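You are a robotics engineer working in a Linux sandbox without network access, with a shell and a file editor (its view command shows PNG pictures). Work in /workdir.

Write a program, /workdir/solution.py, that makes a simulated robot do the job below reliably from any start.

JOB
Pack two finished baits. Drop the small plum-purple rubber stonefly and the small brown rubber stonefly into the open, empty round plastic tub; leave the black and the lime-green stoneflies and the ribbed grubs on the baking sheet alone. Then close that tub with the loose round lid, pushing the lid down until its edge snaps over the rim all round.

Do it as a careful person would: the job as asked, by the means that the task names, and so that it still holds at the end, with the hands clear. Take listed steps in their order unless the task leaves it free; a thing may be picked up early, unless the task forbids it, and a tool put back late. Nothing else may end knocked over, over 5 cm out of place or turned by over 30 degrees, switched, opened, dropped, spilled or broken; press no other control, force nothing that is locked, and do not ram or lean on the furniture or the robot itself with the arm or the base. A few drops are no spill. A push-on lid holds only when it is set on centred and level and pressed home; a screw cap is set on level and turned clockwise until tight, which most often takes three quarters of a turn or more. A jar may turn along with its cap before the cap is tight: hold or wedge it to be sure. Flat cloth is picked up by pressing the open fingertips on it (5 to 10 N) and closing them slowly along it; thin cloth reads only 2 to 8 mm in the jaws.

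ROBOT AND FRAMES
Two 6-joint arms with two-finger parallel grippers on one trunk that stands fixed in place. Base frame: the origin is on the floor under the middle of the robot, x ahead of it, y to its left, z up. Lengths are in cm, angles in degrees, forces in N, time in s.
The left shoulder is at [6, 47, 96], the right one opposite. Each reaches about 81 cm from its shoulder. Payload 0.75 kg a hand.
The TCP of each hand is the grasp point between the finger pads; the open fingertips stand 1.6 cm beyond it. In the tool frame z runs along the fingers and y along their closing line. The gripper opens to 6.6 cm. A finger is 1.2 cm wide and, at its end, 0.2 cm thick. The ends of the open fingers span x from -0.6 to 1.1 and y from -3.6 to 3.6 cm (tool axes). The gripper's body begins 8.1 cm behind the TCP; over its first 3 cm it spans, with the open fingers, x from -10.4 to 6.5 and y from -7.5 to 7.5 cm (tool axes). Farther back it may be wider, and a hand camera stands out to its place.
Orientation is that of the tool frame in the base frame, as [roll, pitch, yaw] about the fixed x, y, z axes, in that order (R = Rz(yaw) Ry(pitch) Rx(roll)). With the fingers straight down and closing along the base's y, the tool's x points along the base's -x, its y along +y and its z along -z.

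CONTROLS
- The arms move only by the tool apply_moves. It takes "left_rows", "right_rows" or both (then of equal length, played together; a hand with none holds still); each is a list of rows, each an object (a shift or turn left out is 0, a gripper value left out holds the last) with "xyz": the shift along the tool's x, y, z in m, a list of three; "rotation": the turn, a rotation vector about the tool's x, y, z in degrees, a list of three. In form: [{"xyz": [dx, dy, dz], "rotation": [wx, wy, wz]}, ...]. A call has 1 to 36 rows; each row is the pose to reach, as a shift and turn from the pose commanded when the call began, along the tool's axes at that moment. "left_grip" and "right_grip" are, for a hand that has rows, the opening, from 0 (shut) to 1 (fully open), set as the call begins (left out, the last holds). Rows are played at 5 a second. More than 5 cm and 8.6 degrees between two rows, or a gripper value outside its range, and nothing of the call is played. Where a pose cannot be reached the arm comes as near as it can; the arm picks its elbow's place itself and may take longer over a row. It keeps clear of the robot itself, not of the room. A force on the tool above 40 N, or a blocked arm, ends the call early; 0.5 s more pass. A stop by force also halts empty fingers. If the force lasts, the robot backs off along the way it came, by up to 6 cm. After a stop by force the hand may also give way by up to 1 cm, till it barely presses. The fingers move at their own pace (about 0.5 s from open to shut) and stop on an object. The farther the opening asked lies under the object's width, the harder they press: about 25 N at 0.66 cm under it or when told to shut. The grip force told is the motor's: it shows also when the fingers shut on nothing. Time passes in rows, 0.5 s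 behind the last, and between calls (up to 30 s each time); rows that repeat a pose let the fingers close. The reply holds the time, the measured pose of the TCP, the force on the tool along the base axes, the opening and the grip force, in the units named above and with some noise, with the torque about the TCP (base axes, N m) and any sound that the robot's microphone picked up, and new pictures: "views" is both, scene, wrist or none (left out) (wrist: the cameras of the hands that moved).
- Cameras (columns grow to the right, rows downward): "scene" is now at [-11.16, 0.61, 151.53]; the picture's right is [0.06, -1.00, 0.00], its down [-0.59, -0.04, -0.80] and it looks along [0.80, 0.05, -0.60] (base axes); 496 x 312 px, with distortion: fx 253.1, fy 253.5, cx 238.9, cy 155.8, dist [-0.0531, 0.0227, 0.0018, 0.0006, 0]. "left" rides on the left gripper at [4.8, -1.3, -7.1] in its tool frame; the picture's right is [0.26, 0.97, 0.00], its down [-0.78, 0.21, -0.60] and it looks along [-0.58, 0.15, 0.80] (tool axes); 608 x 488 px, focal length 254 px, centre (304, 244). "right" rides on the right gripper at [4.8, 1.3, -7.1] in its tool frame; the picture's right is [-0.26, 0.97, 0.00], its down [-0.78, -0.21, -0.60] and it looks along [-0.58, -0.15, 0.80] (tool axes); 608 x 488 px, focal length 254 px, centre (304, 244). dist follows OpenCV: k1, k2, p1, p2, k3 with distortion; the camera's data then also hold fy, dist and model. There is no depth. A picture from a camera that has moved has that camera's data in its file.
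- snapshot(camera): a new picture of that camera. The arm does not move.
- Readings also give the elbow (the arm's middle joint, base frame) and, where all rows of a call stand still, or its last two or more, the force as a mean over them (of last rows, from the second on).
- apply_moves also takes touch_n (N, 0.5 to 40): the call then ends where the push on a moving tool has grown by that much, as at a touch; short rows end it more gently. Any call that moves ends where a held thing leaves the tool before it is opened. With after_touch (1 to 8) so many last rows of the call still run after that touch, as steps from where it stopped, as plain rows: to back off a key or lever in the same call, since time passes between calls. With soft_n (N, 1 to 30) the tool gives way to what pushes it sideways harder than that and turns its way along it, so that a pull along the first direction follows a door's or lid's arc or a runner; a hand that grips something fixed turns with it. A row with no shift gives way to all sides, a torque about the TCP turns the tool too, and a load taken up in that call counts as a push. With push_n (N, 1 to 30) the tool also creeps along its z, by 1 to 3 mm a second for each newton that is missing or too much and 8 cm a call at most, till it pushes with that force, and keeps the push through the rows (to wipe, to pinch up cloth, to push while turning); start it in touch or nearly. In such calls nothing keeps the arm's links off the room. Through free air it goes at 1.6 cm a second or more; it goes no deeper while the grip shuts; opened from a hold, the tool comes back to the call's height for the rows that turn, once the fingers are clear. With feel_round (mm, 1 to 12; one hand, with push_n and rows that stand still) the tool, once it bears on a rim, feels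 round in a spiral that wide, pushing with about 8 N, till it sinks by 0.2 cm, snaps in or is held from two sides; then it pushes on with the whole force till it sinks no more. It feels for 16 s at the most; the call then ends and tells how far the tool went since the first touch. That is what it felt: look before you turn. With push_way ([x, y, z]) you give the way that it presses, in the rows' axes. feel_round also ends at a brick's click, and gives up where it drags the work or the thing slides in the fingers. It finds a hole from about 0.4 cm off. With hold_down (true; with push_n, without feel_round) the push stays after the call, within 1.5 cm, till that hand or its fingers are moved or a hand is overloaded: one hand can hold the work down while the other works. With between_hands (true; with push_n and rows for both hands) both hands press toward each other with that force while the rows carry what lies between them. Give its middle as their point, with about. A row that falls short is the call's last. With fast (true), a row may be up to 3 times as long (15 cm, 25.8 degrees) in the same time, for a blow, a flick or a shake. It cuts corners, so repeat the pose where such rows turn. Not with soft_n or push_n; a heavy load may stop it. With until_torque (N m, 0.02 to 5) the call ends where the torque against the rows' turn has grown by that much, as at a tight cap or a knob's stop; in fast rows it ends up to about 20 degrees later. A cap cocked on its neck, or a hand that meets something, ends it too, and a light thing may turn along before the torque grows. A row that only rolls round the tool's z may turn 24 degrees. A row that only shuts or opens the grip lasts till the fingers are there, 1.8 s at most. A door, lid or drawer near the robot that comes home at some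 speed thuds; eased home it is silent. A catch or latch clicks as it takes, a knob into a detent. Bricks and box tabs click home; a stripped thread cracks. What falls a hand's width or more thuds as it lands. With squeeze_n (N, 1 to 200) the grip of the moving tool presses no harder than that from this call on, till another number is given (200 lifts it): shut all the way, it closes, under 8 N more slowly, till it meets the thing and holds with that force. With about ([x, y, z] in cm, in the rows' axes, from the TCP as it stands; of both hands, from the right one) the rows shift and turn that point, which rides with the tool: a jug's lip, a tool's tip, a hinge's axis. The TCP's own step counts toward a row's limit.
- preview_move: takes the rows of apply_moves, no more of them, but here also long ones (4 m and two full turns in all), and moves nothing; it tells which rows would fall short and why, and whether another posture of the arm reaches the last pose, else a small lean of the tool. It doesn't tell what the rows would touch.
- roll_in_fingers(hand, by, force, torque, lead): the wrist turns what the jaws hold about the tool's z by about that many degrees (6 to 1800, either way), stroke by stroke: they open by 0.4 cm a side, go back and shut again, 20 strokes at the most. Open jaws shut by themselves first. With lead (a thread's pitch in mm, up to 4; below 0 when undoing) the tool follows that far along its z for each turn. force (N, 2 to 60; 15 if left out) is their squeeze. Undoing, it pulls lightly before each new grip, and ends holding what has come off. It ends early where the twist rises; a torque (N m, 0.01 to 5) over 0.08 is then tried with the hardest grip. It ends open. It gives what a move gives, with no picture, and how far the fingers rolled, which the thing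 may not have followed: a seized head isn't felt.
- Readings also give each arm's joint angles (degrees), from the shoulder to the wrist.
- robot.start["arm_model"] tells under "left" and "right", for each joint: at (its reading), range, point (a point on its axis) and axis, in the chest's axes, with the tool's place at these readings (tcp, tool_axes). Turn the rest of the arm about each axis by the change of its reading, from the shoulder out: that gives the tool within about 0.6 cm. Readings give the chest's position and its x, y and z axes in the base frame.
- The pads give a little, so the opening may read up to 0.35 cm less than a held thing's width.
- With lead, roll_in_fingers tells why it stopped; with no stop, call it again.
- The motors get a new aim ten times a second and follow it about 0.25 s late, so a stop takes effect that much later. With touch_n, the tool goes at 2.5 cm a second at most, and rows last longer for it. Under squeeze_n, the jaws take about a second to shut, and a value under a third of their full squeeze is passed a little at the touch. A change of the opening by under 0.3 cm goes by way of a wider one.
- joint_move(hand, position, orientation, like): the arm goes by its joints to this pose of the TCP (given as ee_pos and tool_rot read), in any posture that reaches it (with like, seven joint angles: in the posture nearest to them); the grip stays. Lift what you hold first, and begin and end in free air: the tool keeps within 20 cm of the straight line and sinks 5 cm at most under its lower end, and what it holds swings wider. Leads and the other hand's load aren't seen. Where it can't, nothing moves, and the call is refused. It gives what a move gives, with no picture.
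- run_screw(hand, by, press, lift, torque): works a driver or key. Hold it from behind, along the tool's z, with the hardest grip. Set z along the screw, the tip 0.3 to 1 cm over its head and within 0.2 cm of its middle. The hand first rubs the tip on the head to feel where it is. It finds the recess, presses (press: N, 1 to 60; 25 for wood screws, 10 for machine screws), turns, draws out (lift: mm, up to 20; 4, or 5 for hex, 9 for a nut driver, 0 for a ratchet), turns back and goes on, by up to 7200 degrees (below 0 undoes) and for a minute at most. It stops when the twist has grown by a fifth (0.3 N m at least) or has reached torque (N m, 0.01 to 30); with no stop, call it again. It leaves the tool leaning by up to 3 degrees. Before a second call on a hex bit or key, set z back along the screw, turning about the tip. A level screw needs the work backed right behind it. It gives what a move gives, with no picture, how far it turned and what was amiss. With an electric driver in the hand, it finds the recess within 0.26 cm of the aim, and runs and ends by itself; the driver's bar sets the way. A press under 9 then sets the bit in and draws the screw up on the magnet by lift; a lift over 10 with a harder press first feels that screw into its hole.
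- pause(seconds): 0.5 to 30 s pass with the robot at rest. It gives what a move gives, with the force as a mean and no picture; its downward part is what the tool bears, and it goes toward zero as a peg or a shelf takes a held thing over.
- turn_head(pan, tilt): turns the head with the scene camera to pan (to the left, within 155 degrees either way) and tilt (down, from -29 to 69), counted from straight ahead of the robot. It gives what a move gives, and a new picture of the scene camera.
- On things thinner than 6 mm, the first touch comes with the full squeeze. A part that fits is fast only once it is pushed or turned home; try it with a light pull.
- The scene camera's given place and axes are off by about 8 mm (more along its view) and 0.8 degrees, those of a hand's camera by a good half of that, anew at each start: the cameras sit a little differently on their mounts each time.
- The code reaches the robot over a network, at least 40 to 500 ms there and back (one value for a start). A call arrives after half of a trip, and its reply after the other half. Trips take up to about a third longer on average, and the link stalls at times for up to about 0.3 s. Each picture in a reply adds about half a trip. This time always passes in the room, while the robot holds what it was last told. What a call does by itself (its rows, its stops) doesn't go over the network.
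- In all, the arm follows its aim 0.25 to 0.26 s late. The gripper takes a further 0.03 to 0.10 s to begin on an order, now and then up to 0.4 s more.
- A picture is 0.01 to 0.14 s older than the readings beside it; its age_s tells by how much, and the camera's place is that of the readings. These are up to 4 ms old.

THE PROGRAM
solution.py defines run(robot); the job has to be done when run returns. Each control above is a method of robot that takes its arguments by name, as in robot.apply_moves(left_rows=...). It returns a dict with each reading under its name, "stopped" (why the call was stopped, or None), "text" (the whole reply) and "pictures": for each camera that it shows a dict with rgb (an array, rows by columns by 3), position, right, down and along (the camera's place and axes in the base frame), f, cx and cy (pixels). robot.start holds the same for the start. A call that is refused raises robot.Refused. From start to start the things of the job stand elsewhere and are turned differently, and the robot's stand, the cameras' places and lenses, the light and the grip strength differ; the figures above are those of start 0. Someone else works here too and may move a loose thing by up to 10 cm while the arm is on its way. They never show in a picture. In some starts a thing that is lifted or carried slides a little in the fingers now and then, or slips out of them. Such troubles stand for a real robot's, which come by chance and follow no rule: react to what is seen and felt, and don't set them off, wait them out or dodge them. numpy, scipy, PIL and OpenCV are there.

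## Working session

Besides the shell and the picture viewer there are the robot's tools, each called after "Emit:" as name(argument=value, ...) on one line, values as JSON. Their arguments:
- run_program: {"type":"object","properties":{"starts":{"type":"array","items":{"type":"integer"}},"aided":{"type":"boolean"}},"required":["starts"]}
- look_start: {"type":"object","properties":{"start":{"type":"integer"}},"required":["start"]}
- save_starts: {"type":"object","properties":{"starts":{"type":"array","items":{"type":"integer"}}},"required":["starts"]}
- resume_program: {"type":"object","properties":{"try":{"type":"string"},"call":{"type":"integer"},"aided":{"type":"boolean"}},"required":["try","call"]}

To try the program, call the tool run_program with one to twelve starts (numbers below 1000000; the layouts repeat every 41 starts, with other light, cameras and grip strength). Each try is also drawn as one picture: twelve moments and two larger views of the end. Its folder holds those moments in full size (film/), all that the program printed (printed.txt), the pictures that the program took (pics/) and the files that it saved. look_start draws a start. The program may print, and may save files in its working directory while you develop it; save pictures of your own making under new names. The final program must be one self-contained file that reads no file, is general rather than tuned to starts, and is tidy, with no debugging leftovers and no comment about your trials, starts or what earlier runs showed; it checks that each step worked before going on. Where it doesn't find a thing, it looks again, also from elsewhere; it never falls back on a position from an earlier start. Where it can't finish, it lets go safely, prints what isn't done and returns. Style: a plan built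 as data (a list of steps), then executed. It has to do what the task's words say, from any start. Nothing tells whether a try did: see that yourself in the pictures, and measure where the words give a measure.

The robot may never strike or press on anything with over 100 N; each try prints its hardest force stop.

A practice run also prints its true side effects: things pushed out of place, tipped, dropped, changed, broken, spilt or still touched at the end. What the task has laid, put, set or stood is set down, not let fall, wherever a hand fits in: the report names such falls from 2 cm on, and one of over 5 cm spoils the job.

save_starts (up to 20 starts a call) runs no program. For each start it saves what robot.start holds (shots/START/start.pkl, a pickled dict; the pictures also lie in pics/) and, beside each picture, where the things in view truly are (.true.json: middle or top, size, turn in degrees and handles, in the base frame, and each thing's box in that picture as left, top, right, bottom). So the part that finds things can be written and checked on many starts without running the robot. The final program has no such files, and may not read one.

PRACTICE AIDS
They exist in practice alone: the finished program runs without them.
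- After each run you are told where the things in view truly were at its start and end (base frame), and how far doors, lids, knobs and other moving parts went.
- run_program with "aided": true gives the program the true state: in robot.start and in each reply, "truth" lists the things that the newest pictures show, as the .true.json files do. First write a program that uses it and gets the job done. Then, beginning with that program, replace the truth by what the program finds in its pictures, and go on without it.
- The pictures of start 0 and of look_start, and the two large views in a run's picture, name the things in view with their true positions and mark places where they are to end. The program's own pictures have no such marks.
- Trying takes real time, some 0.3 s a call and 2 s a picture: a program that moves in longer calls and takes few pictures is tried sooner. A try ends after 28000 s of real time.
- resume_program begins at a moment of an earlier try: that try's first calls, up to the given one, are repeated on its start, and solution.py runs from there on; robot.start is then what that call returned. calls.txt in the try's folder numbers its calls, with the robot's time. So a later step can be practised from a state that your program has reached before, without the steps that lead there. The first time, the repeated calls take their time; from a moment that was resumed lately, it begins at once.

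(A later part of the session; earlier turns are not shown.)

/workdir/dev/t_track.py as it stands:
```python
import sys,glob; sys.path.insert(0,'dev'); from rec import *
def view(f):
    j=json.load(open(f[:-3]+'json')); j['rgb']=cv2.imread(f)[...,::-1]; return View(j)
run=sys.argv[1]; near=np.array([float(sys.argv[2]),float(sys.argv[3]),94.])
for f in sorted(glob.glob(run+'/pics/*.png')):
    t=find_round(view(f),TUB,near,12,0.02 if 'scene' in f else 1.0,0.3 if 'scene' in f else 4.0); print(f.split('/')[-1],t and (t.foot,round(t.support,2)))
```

View /workdir/dev/a.png

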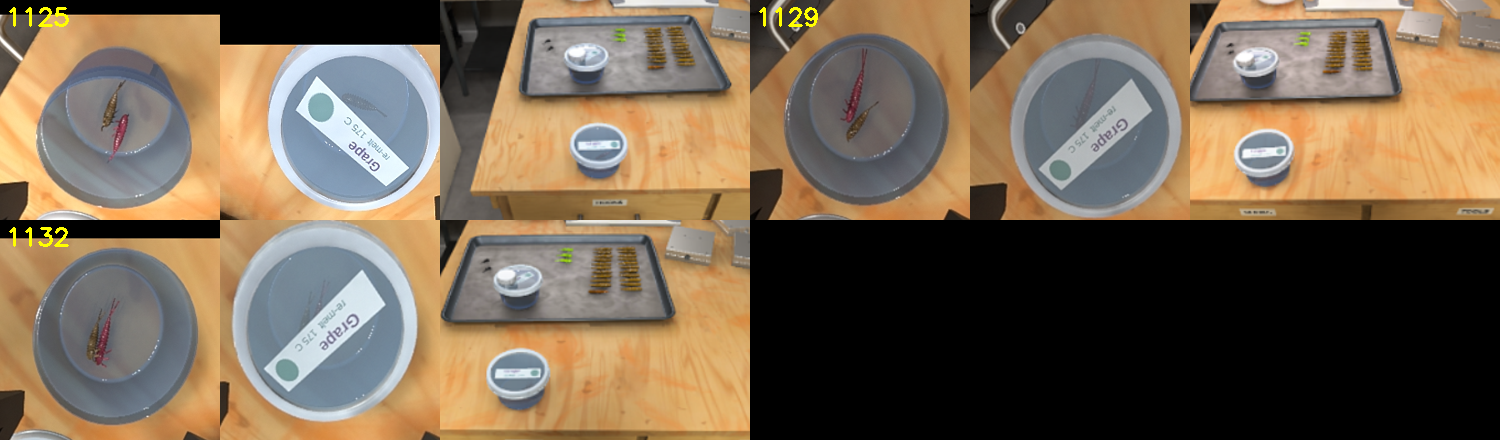

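Emit:
run_program(starts=[1136,1137,1138,1139,1140,20011,73502,148870,305119,512346,777013,941288])

```text
start 1136: the program ran to its end; ended at 384 s after 204 calls; force stops 0; side effects: none; picture: runs/100_start1136/film.png
truly, at the start (base frame, cm): plum stonefly middle [48.1, 13.9, 94.3], turned -23.0 degrees; bait tub middle [44.8, 5.8, 97.0], turned 179.0 degrees; brown stonefly middle [44.2, 24.5, 94.3], turned -173.0 degrees; tool drawer middle [48.6, -37.4, 83.5], slid to 0.0 (shut 0.0, open 30.0); jug cap middle [66.9, 12.0, 101.2], turned -90.0 degrees; tub lid middle [47.0, -10.0, 94.6], turned -90.0 degrees; hook drawer middle [48.6, 5.4, 83.5], slid to 0.0 (shut 0.0, open 30.0); tub lid middle [67.9, 9.7, 99.9], turned -90.0 degrees; plastisol puck middle [67.9, 9.7, 96.7], turned -90.0 degrees; bait tub middle [67.9, 9.7, 97.4], turned -90.0 degrees
truly, at the end (base frame, cm): bait tub middle [43.8, 5.5, 97.0], turned 178.0 degrees; tool drawer middle [48.6, -37.4, 83.5], slid to 0.0 (shut 0.0, open 30.0)
truly, parts that move: tool drawer slides from 0 (shut) to 300 (open) mm: 0 at the start, 0 to 0 on the way, 0 at the end; hook drawer slides from 0 (shut) to 300 (open) mm: 0 at the start, 0 to 0 on the way, 0 at the end
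pick up the brown stonefly: the left arm was stopped: stopped in row 7 (left hand): the held thing left the tool; the commanded pose is now the measured one
pick up the brown stonefly: the brown stonefly is no longer where it was
done

start 1137: the program ran to its end; ended at 273 s after 146 calls; force stops 0; side effects: none; picture: runs/100_start1137/film.png
truly, at the start (base frame, cm): plum stonefly middle [48.9, 2.2, 94.3], turned -150.0 degrees; bait tub middle [38.7, -6.9, 97.0], turned -102.0 degrees; brown stonefly middle [34.2, 14.8, 94.3], turned 101.0 degrees; tub lid middle [47.0, -20.0, 94.6], turned -90.0 degrees; hook drawer middle [48.6, -4.6, 83.5], slid to 0.0 (shut 0.0, open 30.0)
truly, at the end (base frame, cm): bait tub middle [37.2, -6.5, 97.0], turned -104.0 degrees; brown stonefly middle [36.4, -4.0, 94.7], turned -56.0 degrees; tool drawer middle [48.6, -47.4, 83.5], slid to 0.0 (shut 0.0, open 30.0); tub lid middle [37.2, -6.5, 99.6], turned -80.0 degrees
truly, parts that move: hook drawer slides from 0 (shut) to 300 (open) mm: 0 at the start, 0 to 0 on the way, 0 at the end; tool drawer slides from 0 (shut) to 300 (open) mm: 0 at the start, 0 to 0 on the way, 0 at the end
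done

start 1138: the program ran to its end; ended at 291 s after 151 calls; force stops 0; side effects: none; picture: runs/100_start1138/film.png
truly, at the start (base frame, cm): plum stonefly middle [50.7, 20.5, 94.3], turned 36.0 degrees; bait tub middle [48.5, 1.2, 97.0], turned 2.0 degrees; brown stonefly middle [57.4, 13.5, 94.3], turned 26.0 degrees; tool drawer middle [58.6, -47.4, 83.5], slid to 0.0 (shut 0.0, open 30.0); tub lid middle [57.0, -20.0, 94.6], turned -90.0 degrees
truly, at the end (base frame, cm): bait tub middle [45.7, 1.1, 97.0], turned 7.0 degrees; tool drawer middle [58.6, -47.4, 83.5], slid to 0.0 (shut 0.0, open 30.0)
truly, parts that move: tool drawer slides from 0 (shut) to 300 (open) mm: 0 at the start, 0 to 0 on the way, 0 at the end; hook drawer slides from 0 (shut) to 300 (open) mm: 0 at the start, 0 to 0 on the way, 0 at the end
done

start 1139: the program ran to its end; ended at 270 s after 140 calls; force stops 0; side effects: none; picture: runs/100_start1139/film.png
truly, at the start (base frame, cm): plum stonefly middle [39.1, 5.2, 94.3], turned -144.0 degrees; bait tub middle [42.0, -4.8, 97.0], turned -174.0 degrees; brown stonefly middle [49.3, 13.1, 94.3], turned -7.0 degrees; tub lid middle [47.0, -20.0, 94.6], turned -90.0 degrees; hook drawer middle [48.6, -4.6, 83.5], slid to 0.0 (shut 0.0, open 30.0)
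truly, at the end (base frame, cm): plum stonefly middle [40.2, -5.0, 94.7], turned -49.0 degrees; bait tub middle [39.0, -4.8, 97.0], turned -171.0 degrees; brown stonefly middle [39.9, -6.0, 94.7], turned -47.0 degrees; tool drawer middle [48.6, -47.4, 83.5], slid to 0.0 (shut 0.0, open 30.0)
truly, parts that move: hook drawer slides from 0 (shut) to 300 (open) mm: 0 at the start, 0 to 0 on the way, 0 at the end; tool drawer slides from 0 (shut) to 300 (open) mm: 0 at the start, 0 to 0 on the way, 0 at the end
done

start 1140: the program ran to its end; ended at 546 s after 295 calls; force stops 0; side effects: none; picture: runs/100_start1140/film.png
truly, at the start (base frame, cm): plum stonefly middle [34.4, 27.0, 94.3], turned -75.0 degrees; bait tub middle [35.0, 11.7, 97.0], turned -158.0 degrees; brown stonefly middle [40.5, 22.3, 94.3], turned 179.0 degrees; tool drawer middle [43.6, -32.4, 83.5], slid to 0.0 (shut 0.0, open 30.0); jug cap middle [61.9, 17.0, 101.2], turned -90.0 degrees; tub lid middle [62.9, 14.7, 99.9], turned -90.0 degrees; hook drawer middle [43.6, 10.4, 83.5], slid to 0.0 (shut 0.0, open 30.0); plastisol puck middle [62.9, 14.7, 96.7], turned -90.0 degrees; bait tub middle [62.9, 14.7, 97.4], turned -90.0 degrees; tub lid middle [42.0, -5.0, 94.6], turned -90.0 degrees; chartreuse bottle cap middle [56.0, -82.0, 108.0], turned -90.0 degrees
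truly, at the end (base frame, cm): bait tub middle [34.2, 11.2, 97.0], turned -159.0 degrees; tool drawer middle [43.6, -32.4, 83.5], slid to 0.0 (shut 0.0, open 30.0); tub lid middle [34.2, 11.2, 99.6], turned -87.0 degrees; chartreuse bottle cap middle [56.0, -82.0, 108.0], turned -90.0 degrees
truly, parts that move: tool drawer slides from 0 (shut) to 300 (open) mm: 0 at the start, 0 to 0 on the way, 0 at the end; hook drawer slides from 0 (shut) to 300 (open) mm: 0 at the start, 0 to 0 on the way, 0 at the end
pick up the brown stonefly: the left arm was stopped: stopped in row 1 (left hand): the held thing left the tool; the commanded pose is now the measured one
hook the lid on the tub: the tub does not stay in its place
look at the lid: the lid has not been put on the tub
hook the lid on the tub: the tub does not stay in its place
look at the lid: the lid has not been put on the tub
done

start 20011: the program ran to its end; ended at 267 s after 130 calls; force stops 0; side effects: none; picture: runs/100_start20011/film.png
truly, at the start (base frame, cm): plum stonefly middle [48.1, 26.9, 94.3], turned -166.0 degrees; bait tub middle [39.8, 8.6, 97.0], turned 74.0 degrees; brown stonefly middle [28.1, 22.2, 94.3], turned 136.0 degrees; tool drawer middle [43.6, -32.4, 83.5], slid to 0.0 (shut 0.0, open 30.0); jug cap middle [61.9, 17.0, 101.2], turned -90.0 degrees; tub lid middle [42.0, -5.0, 94.6], turned -90.0 degrees; tub lid middle [62.9, 14.7, 99.9], turned -90.0 degrees; hook drawer middle [43.6, 10.4, 83.5], slid to 0.0 (shut 0.0, open 30.0); plastisol puck middle [62.9, 14.7, 96.7], turned -90.0 degrees; bait tub middle [62.9, 14.7, 97.4], turned -90.0 degrees; chartreuse bottle cap middle [56.0, -82.0, 108.0], turned -90.0 degrees
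truly, at the end (base frame, cm): bait tub middle [38.3, 9.0, 97.0], turned 77.0 degrees; tool drawer middle [43.6, -32.4, 83.5], slid to 0.0 (shut 0.0, open 30.0); tub lid middle [38.3, 9.0, 99.6], turned -75.0 degrees; chartreuse bottle cap middle [56.0, -82.0, 108.0], turned -90.0 degrees
truly, parts that move: tool drawer slides from 0 (shut) to 300 (open) mm: 0 at the start, 0 to 0 on the way, 0 at the end; hook drawer slides from 0 (shut) to 300 (open) mm: 0 at the start, 0 to 0 on the way, 0 at the end
done

start 73502: the program ran to its end; ended at 300 s after 148 calls; force stops 0; side effects: none; picture: runs/100_start73502/film.png
truly, at the start (base frame, cm): bait tub middle [38.7, -6.9, 97.0], turned -102.0 degrees; brown stonefly middle [34.2, 14.8, 94.3], turned 101.0 degrees; tub lid middle [47.0, -20.0, 94.6], turned -90.0 degrees; hook drawer middle [48.6, -4.6, 83.5], slid to 0.0 (shut 0.0, open 30.0)
truly, at the end (base frame, cm): bait tub middle [37.2, -6.5, 97.0], turned -103.0 degrees; brown stonefly middle [36.1, -4.3, 94.7], turned -41.0 degrees; tool drawer middle [48.6, -47.4, 83.5], slid to 0.0 (shut 0.0, open 30.0); tub lid middle [37.2, -6.5, 99.6], turned -79.0 degrees
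truly, parts that move: hook drawer slides from 0 (shut) to 300 (open) mm: 0 at the start, 0 to 0 on the way, 0 at the end; tool drawer slides from 0 (shut) to 300 (open) mm: 0 at the start, 0 to 0 on the way, 0 at the end
done

start 148870: the program ran to its end; ended at 300 s after 163 calls; force stops 0; side effects: none; picture: runs/100_start148870/film.png
truly, at the start (base frame, cm): plum stonefly middle [42.3, 33.0, 94.3], turned 56.0 degrees; bait tub middle [42.0, 13.9, 97.0], turned -1.0 degrees; brown stonefly middle [49.4, 23.4, 94.3], turned 62.0 degrees; tool drawer middle [43.6, -32.4, 83.5], slid to 0.0 (shut 0.0, open 30.0); jug cap middle [61.9, 17.0, 101.2], turned -90.0 degrees; tub lid middle [62.9, 14.7, 99.9], turned -90.0 degrees; hook drawer middle [43.6, 10.4, 83.5], slid to 0.0 (shut 0.0, open 30.0); plastisol puck middle [62.9, 14.7, 96.7], turned -90.0 degrees; bait tub middle [62.9, 14.7, 97.4], turned -90.0 degrees; chartreuse bottle cap middle [56.0, -82.0, 108.0], turned -90.0 degrees
truly, at the end (base frame, cm): bait tub middle [41.1, 14.1, 97.0], turned -1.0 degrees; tub lid middle [41.1, 14.1, 99.6], turned -84.0 degrees; tool drawer middle [43.6, -32.4, 83.5], slid to 0.0 (shut 0.0, open 30.0); chartreuse bottle cap middle [56.0, -82.0, 108.0], turned -90.0 degrees
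truly, parts that move: tool drawer slides from 0 (shut) to 300 (open) mm: 0 at the start, 0 to 0 on the way, 0 at the end; hook drawer slides from 0 (shut) to 300 (open) mm: 0 at the start, 0 to 0 on the way, 0 at the end
pick up the brown stonefly: the brown stonefly is not in the fingers
done

start 305119: the program ran to its end; ended at 272 s after 130 calls; force stops 0; side effects: none; picture: runs/100_start305119/film.png
truly, at the start (base frame, cm): plum stonefly middle [48.9, 24.3, 94.3], turned 52.0 degrees; bait tub middle [48.1, 3.8, 97.0], turned 46.0 degrees; brown stonefly middle [53.8, 19.7, 94.3], turned 161.0 degrees; tool drawer middle [53.6, -42.4, 83.5], slid to 0.0 (shut 0.0, open 30.0); tub lid middle [52.0, -15.0, 94.6], turned -90.0 degrees
truly, at the end (base frame, cm): bait tub middle [47.8, 4.0, 97.0], turned 45.0 degrees; tool drawer middle [53.6, -42.4, 83.5], slid to 0.0 (shut 0.0, open 30.0)
truly, parts that move: tool drawer slides from 0 (shut) to 300 (open) mm: 0 at the start, 0 to 0 on the way, 0 at the end; hook drawer slides from 0 (shut) to 300 (open) mm: 0 at the start, 0 to 0 on the way, 0 at the end
done

start 512346: the program ran to its end; ended at 274 s after 141 calls; force stops 0; side effects: none; picture: runs/100_start512346/film.png
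truly, at the start (base frame, cm): plum stonefly middle [41.2, 4.1, 94.3], turned -145.0 degrees; bait tub middle [47.8, -10.4, 97.0], turned -69.0 degrees; brown stonefly middle [37.2, 9.7, 94.3], turned -73.0 degrees; tub lid middle [47.0, -30.0, 94.6], turned -90.0 degrees; hook drawer middle [48.6, -14.6, 83.5], slid to 0.0 (shut 0.0, open 30.0)
truly, at the end (base frame, cm): plum stonefly middle [47.5, -9.5, 94.7], turned -138.0 degrees; bait tub middle [47.0, -10.6, 97.0], turned -67.0 degrees; brown stonefly middle [49.0, -9.5, 94.7], turned -134.0 degrees; tool drawer middle [48.6, -57.4, 83.5], slid to 0.0 (shut 0.0, open 30.0); tub lid middle [47.0, -10.6, 99.7], turned -91.0 degrees
truly, parts that move: hook drawer slides from 0 (shut) to 300 (open) mm: 0 at the start, 0 to 0 on the way, 0 at the end; tool drawer slides from 0 (shut) to 300 (open) mm: 0 at the start, 0 to 0 on the way, 0 at the end
done

start 777013: the program ran to its end; ended at 249 s after 134 calls; force stops 0; side effects: none; picture: runs/100_start777013/film.png
truly, at the start (base frame, cm): bait tub middle [32.9, 13.9, 97.0], turned -152.0 degrees; brown stonefly middle [35.6, 38.8, 94.3], turned -107.0 degrees; tool drawer middle [43.6, -27.4, 83.5], slid to 0.0 (shut 0.0, open 30.0); jug cap middle [61.9, 22.0, 101.2], turned -90.0 degrees; tub lid middle [62.9, 19.7, 99.9], turned -90.0 degrees; hook drawer middle [43.6, 15.4, 83.5], slid to 0.0 (shut 0.0, open 30.0); tub lid middle [42.0, 0.0, 94.6], turned -90.0 degrees; spare measuring cup middle [42.0, -85.4, 99.8], turned 10.0 degrees; plastisol puck middle [62.9, 19.7, 96.7], turned -90.0 degrees; bait tub middle [62.9, 19.7, 97.4], turned -90.0 degrees
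truly, at the end (base frame, cm): bait tub middle [33.3, 13.6, 97.0], turned -154.0 degrees; tub lid middle [33.3, 13.6, 99.6], turned -76.0 degrees; chartreuse bottle cap middle [56.0, -77.0, 108.0], turned -90.0 degrees; tool drawer middle [43.6, -27.4, 83.5], slid to 0.0 (shut 0.0, open 30.0); chartreuse colorant bottle middle [56.0, -77.0, 100.3], turned -90.0 degrees; jug cap middle [61.9, 22.0, 101.2], turned -90.0 degrees; spare measuring cup middle [42.0, -85.4, 99.8], turned 10.0 degrees
truly, parts that move: tool drawer slides from 0 (shut) to 300 (open) mm: 0 at the start, 0 to 0 on the way, 0 at the end; hook drawer slides from 0 (shut) to 300 (open) mm: 0 at the start, 0 to 0 on the way, 0 at the end
done

start 941288: the program ran to its end; ended at 350 s after 163 calls; force stops 0; side effects: none; picture: runs/100_start941288/film.png
truly, at the start (base frame, cm): plum stonefly middle [41.2, 4.1, 94.3], turned -145.0 degrees; bait tub middle [47.8, -10.4, 97.0], turned -69.0 degrees; brown stonefly middle [37.2, 9.7, 94.3], turned -73.0 degrees; tub lid middle [47.0, -30.0, 94.6], turned -90.0 degrees; hook drawer middle [48.6, -14.6, 83.5], slid to 0.0 (shut 0.0, open 30.0)
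truly, at the end (base frame, cm): plum stonefly middle [47.4, -9.3, 94.7], turned -137.0 degrees; bait tub middle [46.7, -10.5, 97.0], turned -66.0 degrees; brown stonefly middle [48.3, -9.5, 94.7], turned -138.0 degrees; tool drawer middle [48.6, -57.4, 83.5], slid to 0.0 (shut 0.0, open 30.0); tub lid middle [46.7, -10.5, 99.6], turned -87.0 degrees
truly, parts that move: hook drawer slides from 0 (shut) to 300 (open) mm: 0 at the start, 0 to 0 on the way, 0 at the end; tool drawer slides from 0 (shut) to 300 (open) mm: 0 at the start, 0 to 0 on the way, 0 at the end
pick up the brown stonefly: the brown stonefly is no longer where it was
done
```

```bash
cd /workdir; python3 dev/ver4.py runs/100_start*; python3 dev/t_track.py runs/100_start1140 35 11.7 | tr '\n' ';' | sed 's/np.float64//g; s/array//g'; grep -h "snapshot" runs/09[456]*/log.txt | grep -o "lid\[[^]]*, 99\.[0-9]\] t[0-9]*" | sed 's/.*, //' | sort | uniq -c
```

```text
000_left.png (([35.09, 13.29, 93.88]), (0.82));000_right.png None;000_scene.png (([33.41, 10.96, 94.  ]), (0.87));006_scene.png (([33.27, 11.25, 94.  ]), (0.88));009_left.png (([35.88, 12.74, 94.2 ]), (0.84));011_left.png None;014_left.png (([41.68,  0.09, 91.05]), (0.49));017_left.png None;030_left.png (([35.77, 12.83, 94.24]), (0.85));040_left.png (([35.71, 12.82, 94.25]), (0.93));043_left.png (([35.47, 12.85, 94.15]), (0.4));045_left.png (([34.99, 13.  , 93.92]), (0.35));049_left.png None;065_scene.png (([33.26, 11.29, 94.  ]), (0.86));069_left.png (([35.88, 12.77, 94.18]), (0.82));071_left.png (([35.57, 12.88, 94.11]), (0.62));074_left.png (([35.33, 12.79, 93.63]), (0.65));077_left.png None;090_left.png (([35.82, 12.81, 94.16]), (0.81));100_left.png (([35.75, 12.78, 94.16]), (0.88));104_right.png None;117_right.png (([33.87, 11.84,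 93.93]), (0.9));119_right.png (([33.91, 11.84, 93.93]), (0.9));132_right.png (([33.88, 11.86, 93.97]), (0.89));138_left.png (([34.38, 10.74, 93.34]), (0.79));140_left.png (([34.13, 10.63, 93.08]), (0.68));143_left.png (([34.23, 10.51, 93.24]), (0.65));146_left.png None;149_left.png (([34.41, 11.11, 93.73]), (0.69));151_left.png None;154_left.png (([34.42, 11.08, 93.73]), (0.7));157_left.png None;160_left.png (([34.41, 11.09, 93.75]), (0.74));162_left.png None;166_left.png (([34.43, 11.08, 93.75]), (0.69));168_left.png None;190_scene.png (([33.21, 11.23, 94.  ]), (0.87));193_left.png (([35.86, 12.73, 94.19]), (0.82));197_right.png (([33.89, 11.82, 93.91]), (0.89));199_right.png (([33.9 , 11.85, 93.92]), (0.88));211_right.png (([33.91, 11.82, 93.94]), (0.89));217_left.png (([34.35, 10.73, 93.34]), (0.8));219_left.png (([34.2 , 10.65, 93.07]), (0.66));221_left.png (([34.28, 10.62, 93.23]), (0.64));224_left.png None;226_left.png (([34.39, 11.14, 93.73]), (0.67));229_left.png (([35.83, 11.  , 92.34]), (0.31));232_left.png (([34.4 , 11.11, 93.74]), (0.72));234_left.png None;237_left.png (([34.42, 11.05, 93.74]), (0.72));239_left.png (([36.13, 11.04, 92.15]), (0.31));243_left.png (([34.35, 11.12, 93.75]), (0.72));245_left.png None;266_scene.png (([33.21, 11.23, 94.  ]), (0.87));269_left.png (([35.83, 12.74, 94.21]), (0.83));272_right.png (([33.87, 11.8 , 93.94]), (0.9));274_right.png (([33.9 , 11.81, 93.8 ]), (0.87));287_right.png (([33.91, 11.83, 93.79]), (0.9));292_right.png (([36.43,  9.27, 93.47]), (0.6));294_right.png (([46.22,  4.86, 92.95]), (0.44));296_right.png (([34.84, -0.89, 90.86]), (0.32));299_right.png None;301_right.png (([35.1 , 10.8 , 93.33]), (0.82));303_right.png (([35.74, 10.56, 93.64]), (0.53));306_right.png (([35.88, 10.54, 93.71]), (0.51));309_right.png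 (([35.96, 10.46, 93.73]), (0.56));311_right.png (([35.83, 10.32, 93.72]), (0.6));322_right.png (([34.63,  9.42, 93.91]), (0.7));329_left.png (([34.92, 12.23, 95.59]), (0.78));      3 99.6] t0
     74 99.7] t0
```

View /workdir/dev/a.png

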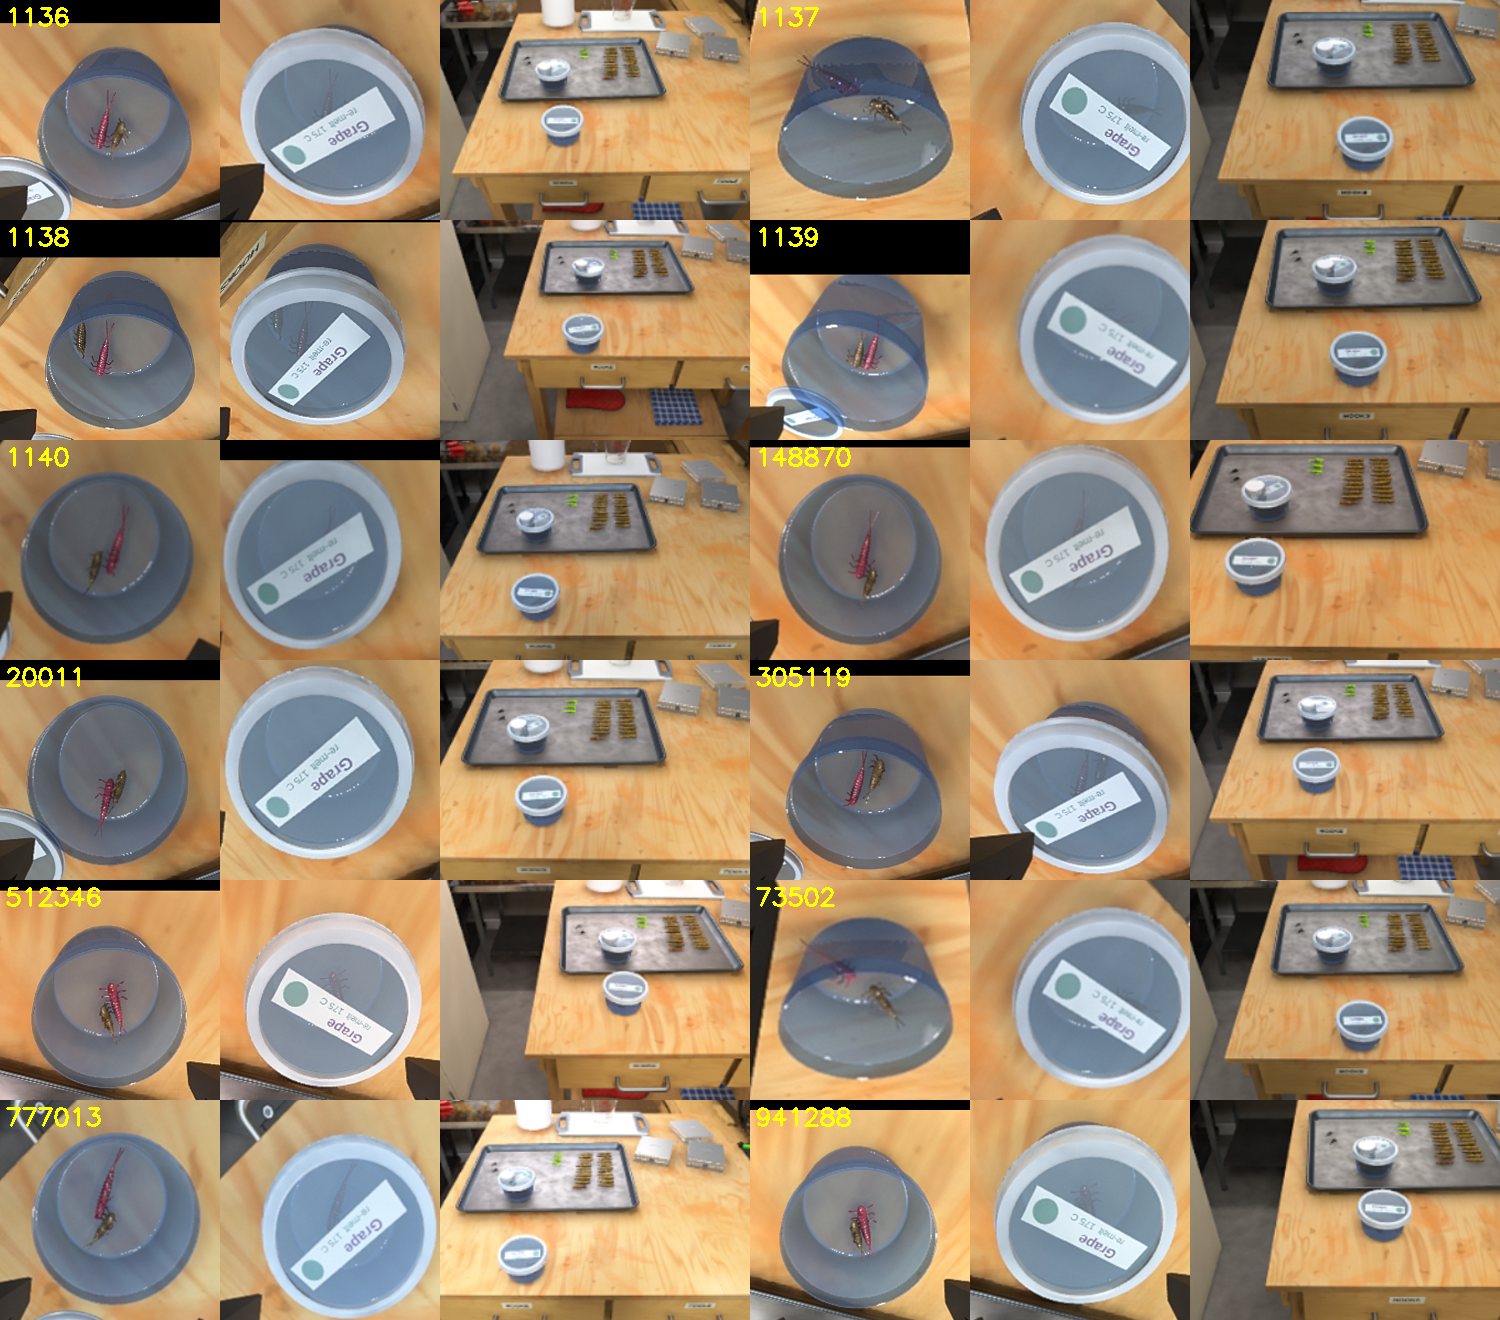

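```bash
cd /workdir; md5sum solution.py dev/final_v23.py; tail -22 runs/100_start512346/calls.txt | tr '\n' ';'; echo; grep -h "heard" runs/09[456]*/log.txt | sed 's/.*heard/heard/' | cut -c1-60 | sort | uniq -c; cat dev/pm.py; python3 dev/pm.py runs/100_start1140 3 1 149 151 157 301 303 306
```

```text
5c2cf693df48141b0c6a8ebf33ff85c1  solution.py
5c2cf693df48141b0c6a8ebf33ff85c1  dev/final_v23.py
120 233.3 s apply_moves;121 235.2 s apply_moves;122 237.1 s apply_moves;123 239.3 s apply_moves;124 241.6 s apply_moves;125 244.1 s apply_moves;126 245.7 s apply_moves;127 247.6 s apply_moves;128 247.7 s snapshot;129 249.7 s apply_moves;130 250.9 s apply_moves;131 254.8 s joint_move;132 256.5 s apply_moves;133 256.6 s snapshot;134 258.3 s apply_moves;135 260.4 s apply_moves;136 264.2 s apply_moves;137 265.4 s apply_moves;138 266.5 s apply_moves;139 267.3 s joint_move;140 269.2 s apply_moves;141 273.4 s apply_moves;
     35 heard: snap
      1 heard: thud
      1 heard: thud stopped in row 4 (left hand): the held thing lef
import sys,glob; sys.path.insert(0,'dev'); from rec import *
run,cols,scale=sys.argv[1],int(sys.argv[2]),float(sys.argv[3])
montage([label(cv2.imread(glob.glob('%s/pics/%03d_*.png'%(run,int(n)))[0]),n) for n in sys.argv[4:]],cols,scale)
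```

View /workdir/dev/a.png

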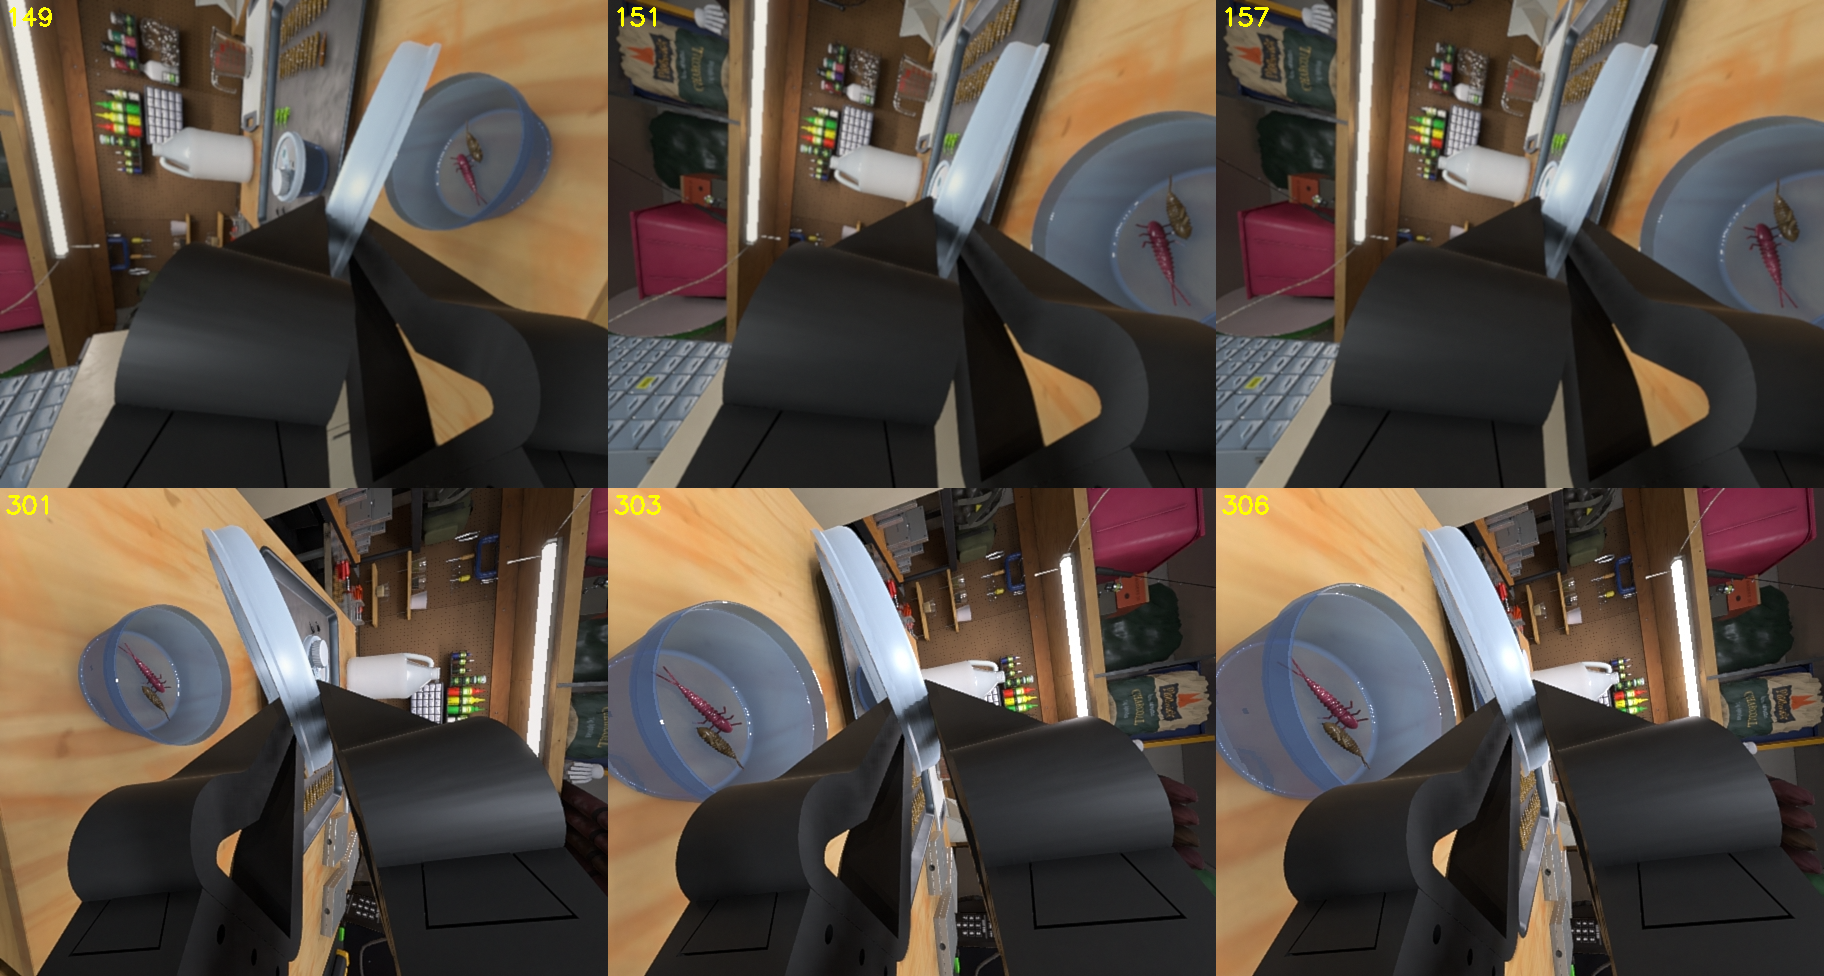

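```bash
cd /workdir && md5sum solution.py dev/final_v23.py && wc -l solution.py src/*.py && python3 dev/lint.py; ls runs | tail -5
```

```text
5c2cf693df48141b0c6a8ebf33ff85c1  solution.py
5c2cf693df48141b0c6a8ebf33ff85c1  dev/final_v23.py
  1566 solution.py
   155 src/a_head.py
   361 src/b_vision.py
   287 src/c_arm.py
   708 src/d_job.py
    49 src/e_plan.py
    87 src/z_debug.py
  3213 total
1567 lines
100_start305119
100_start512346
100_start73502
100_start777013
100_start941288
```

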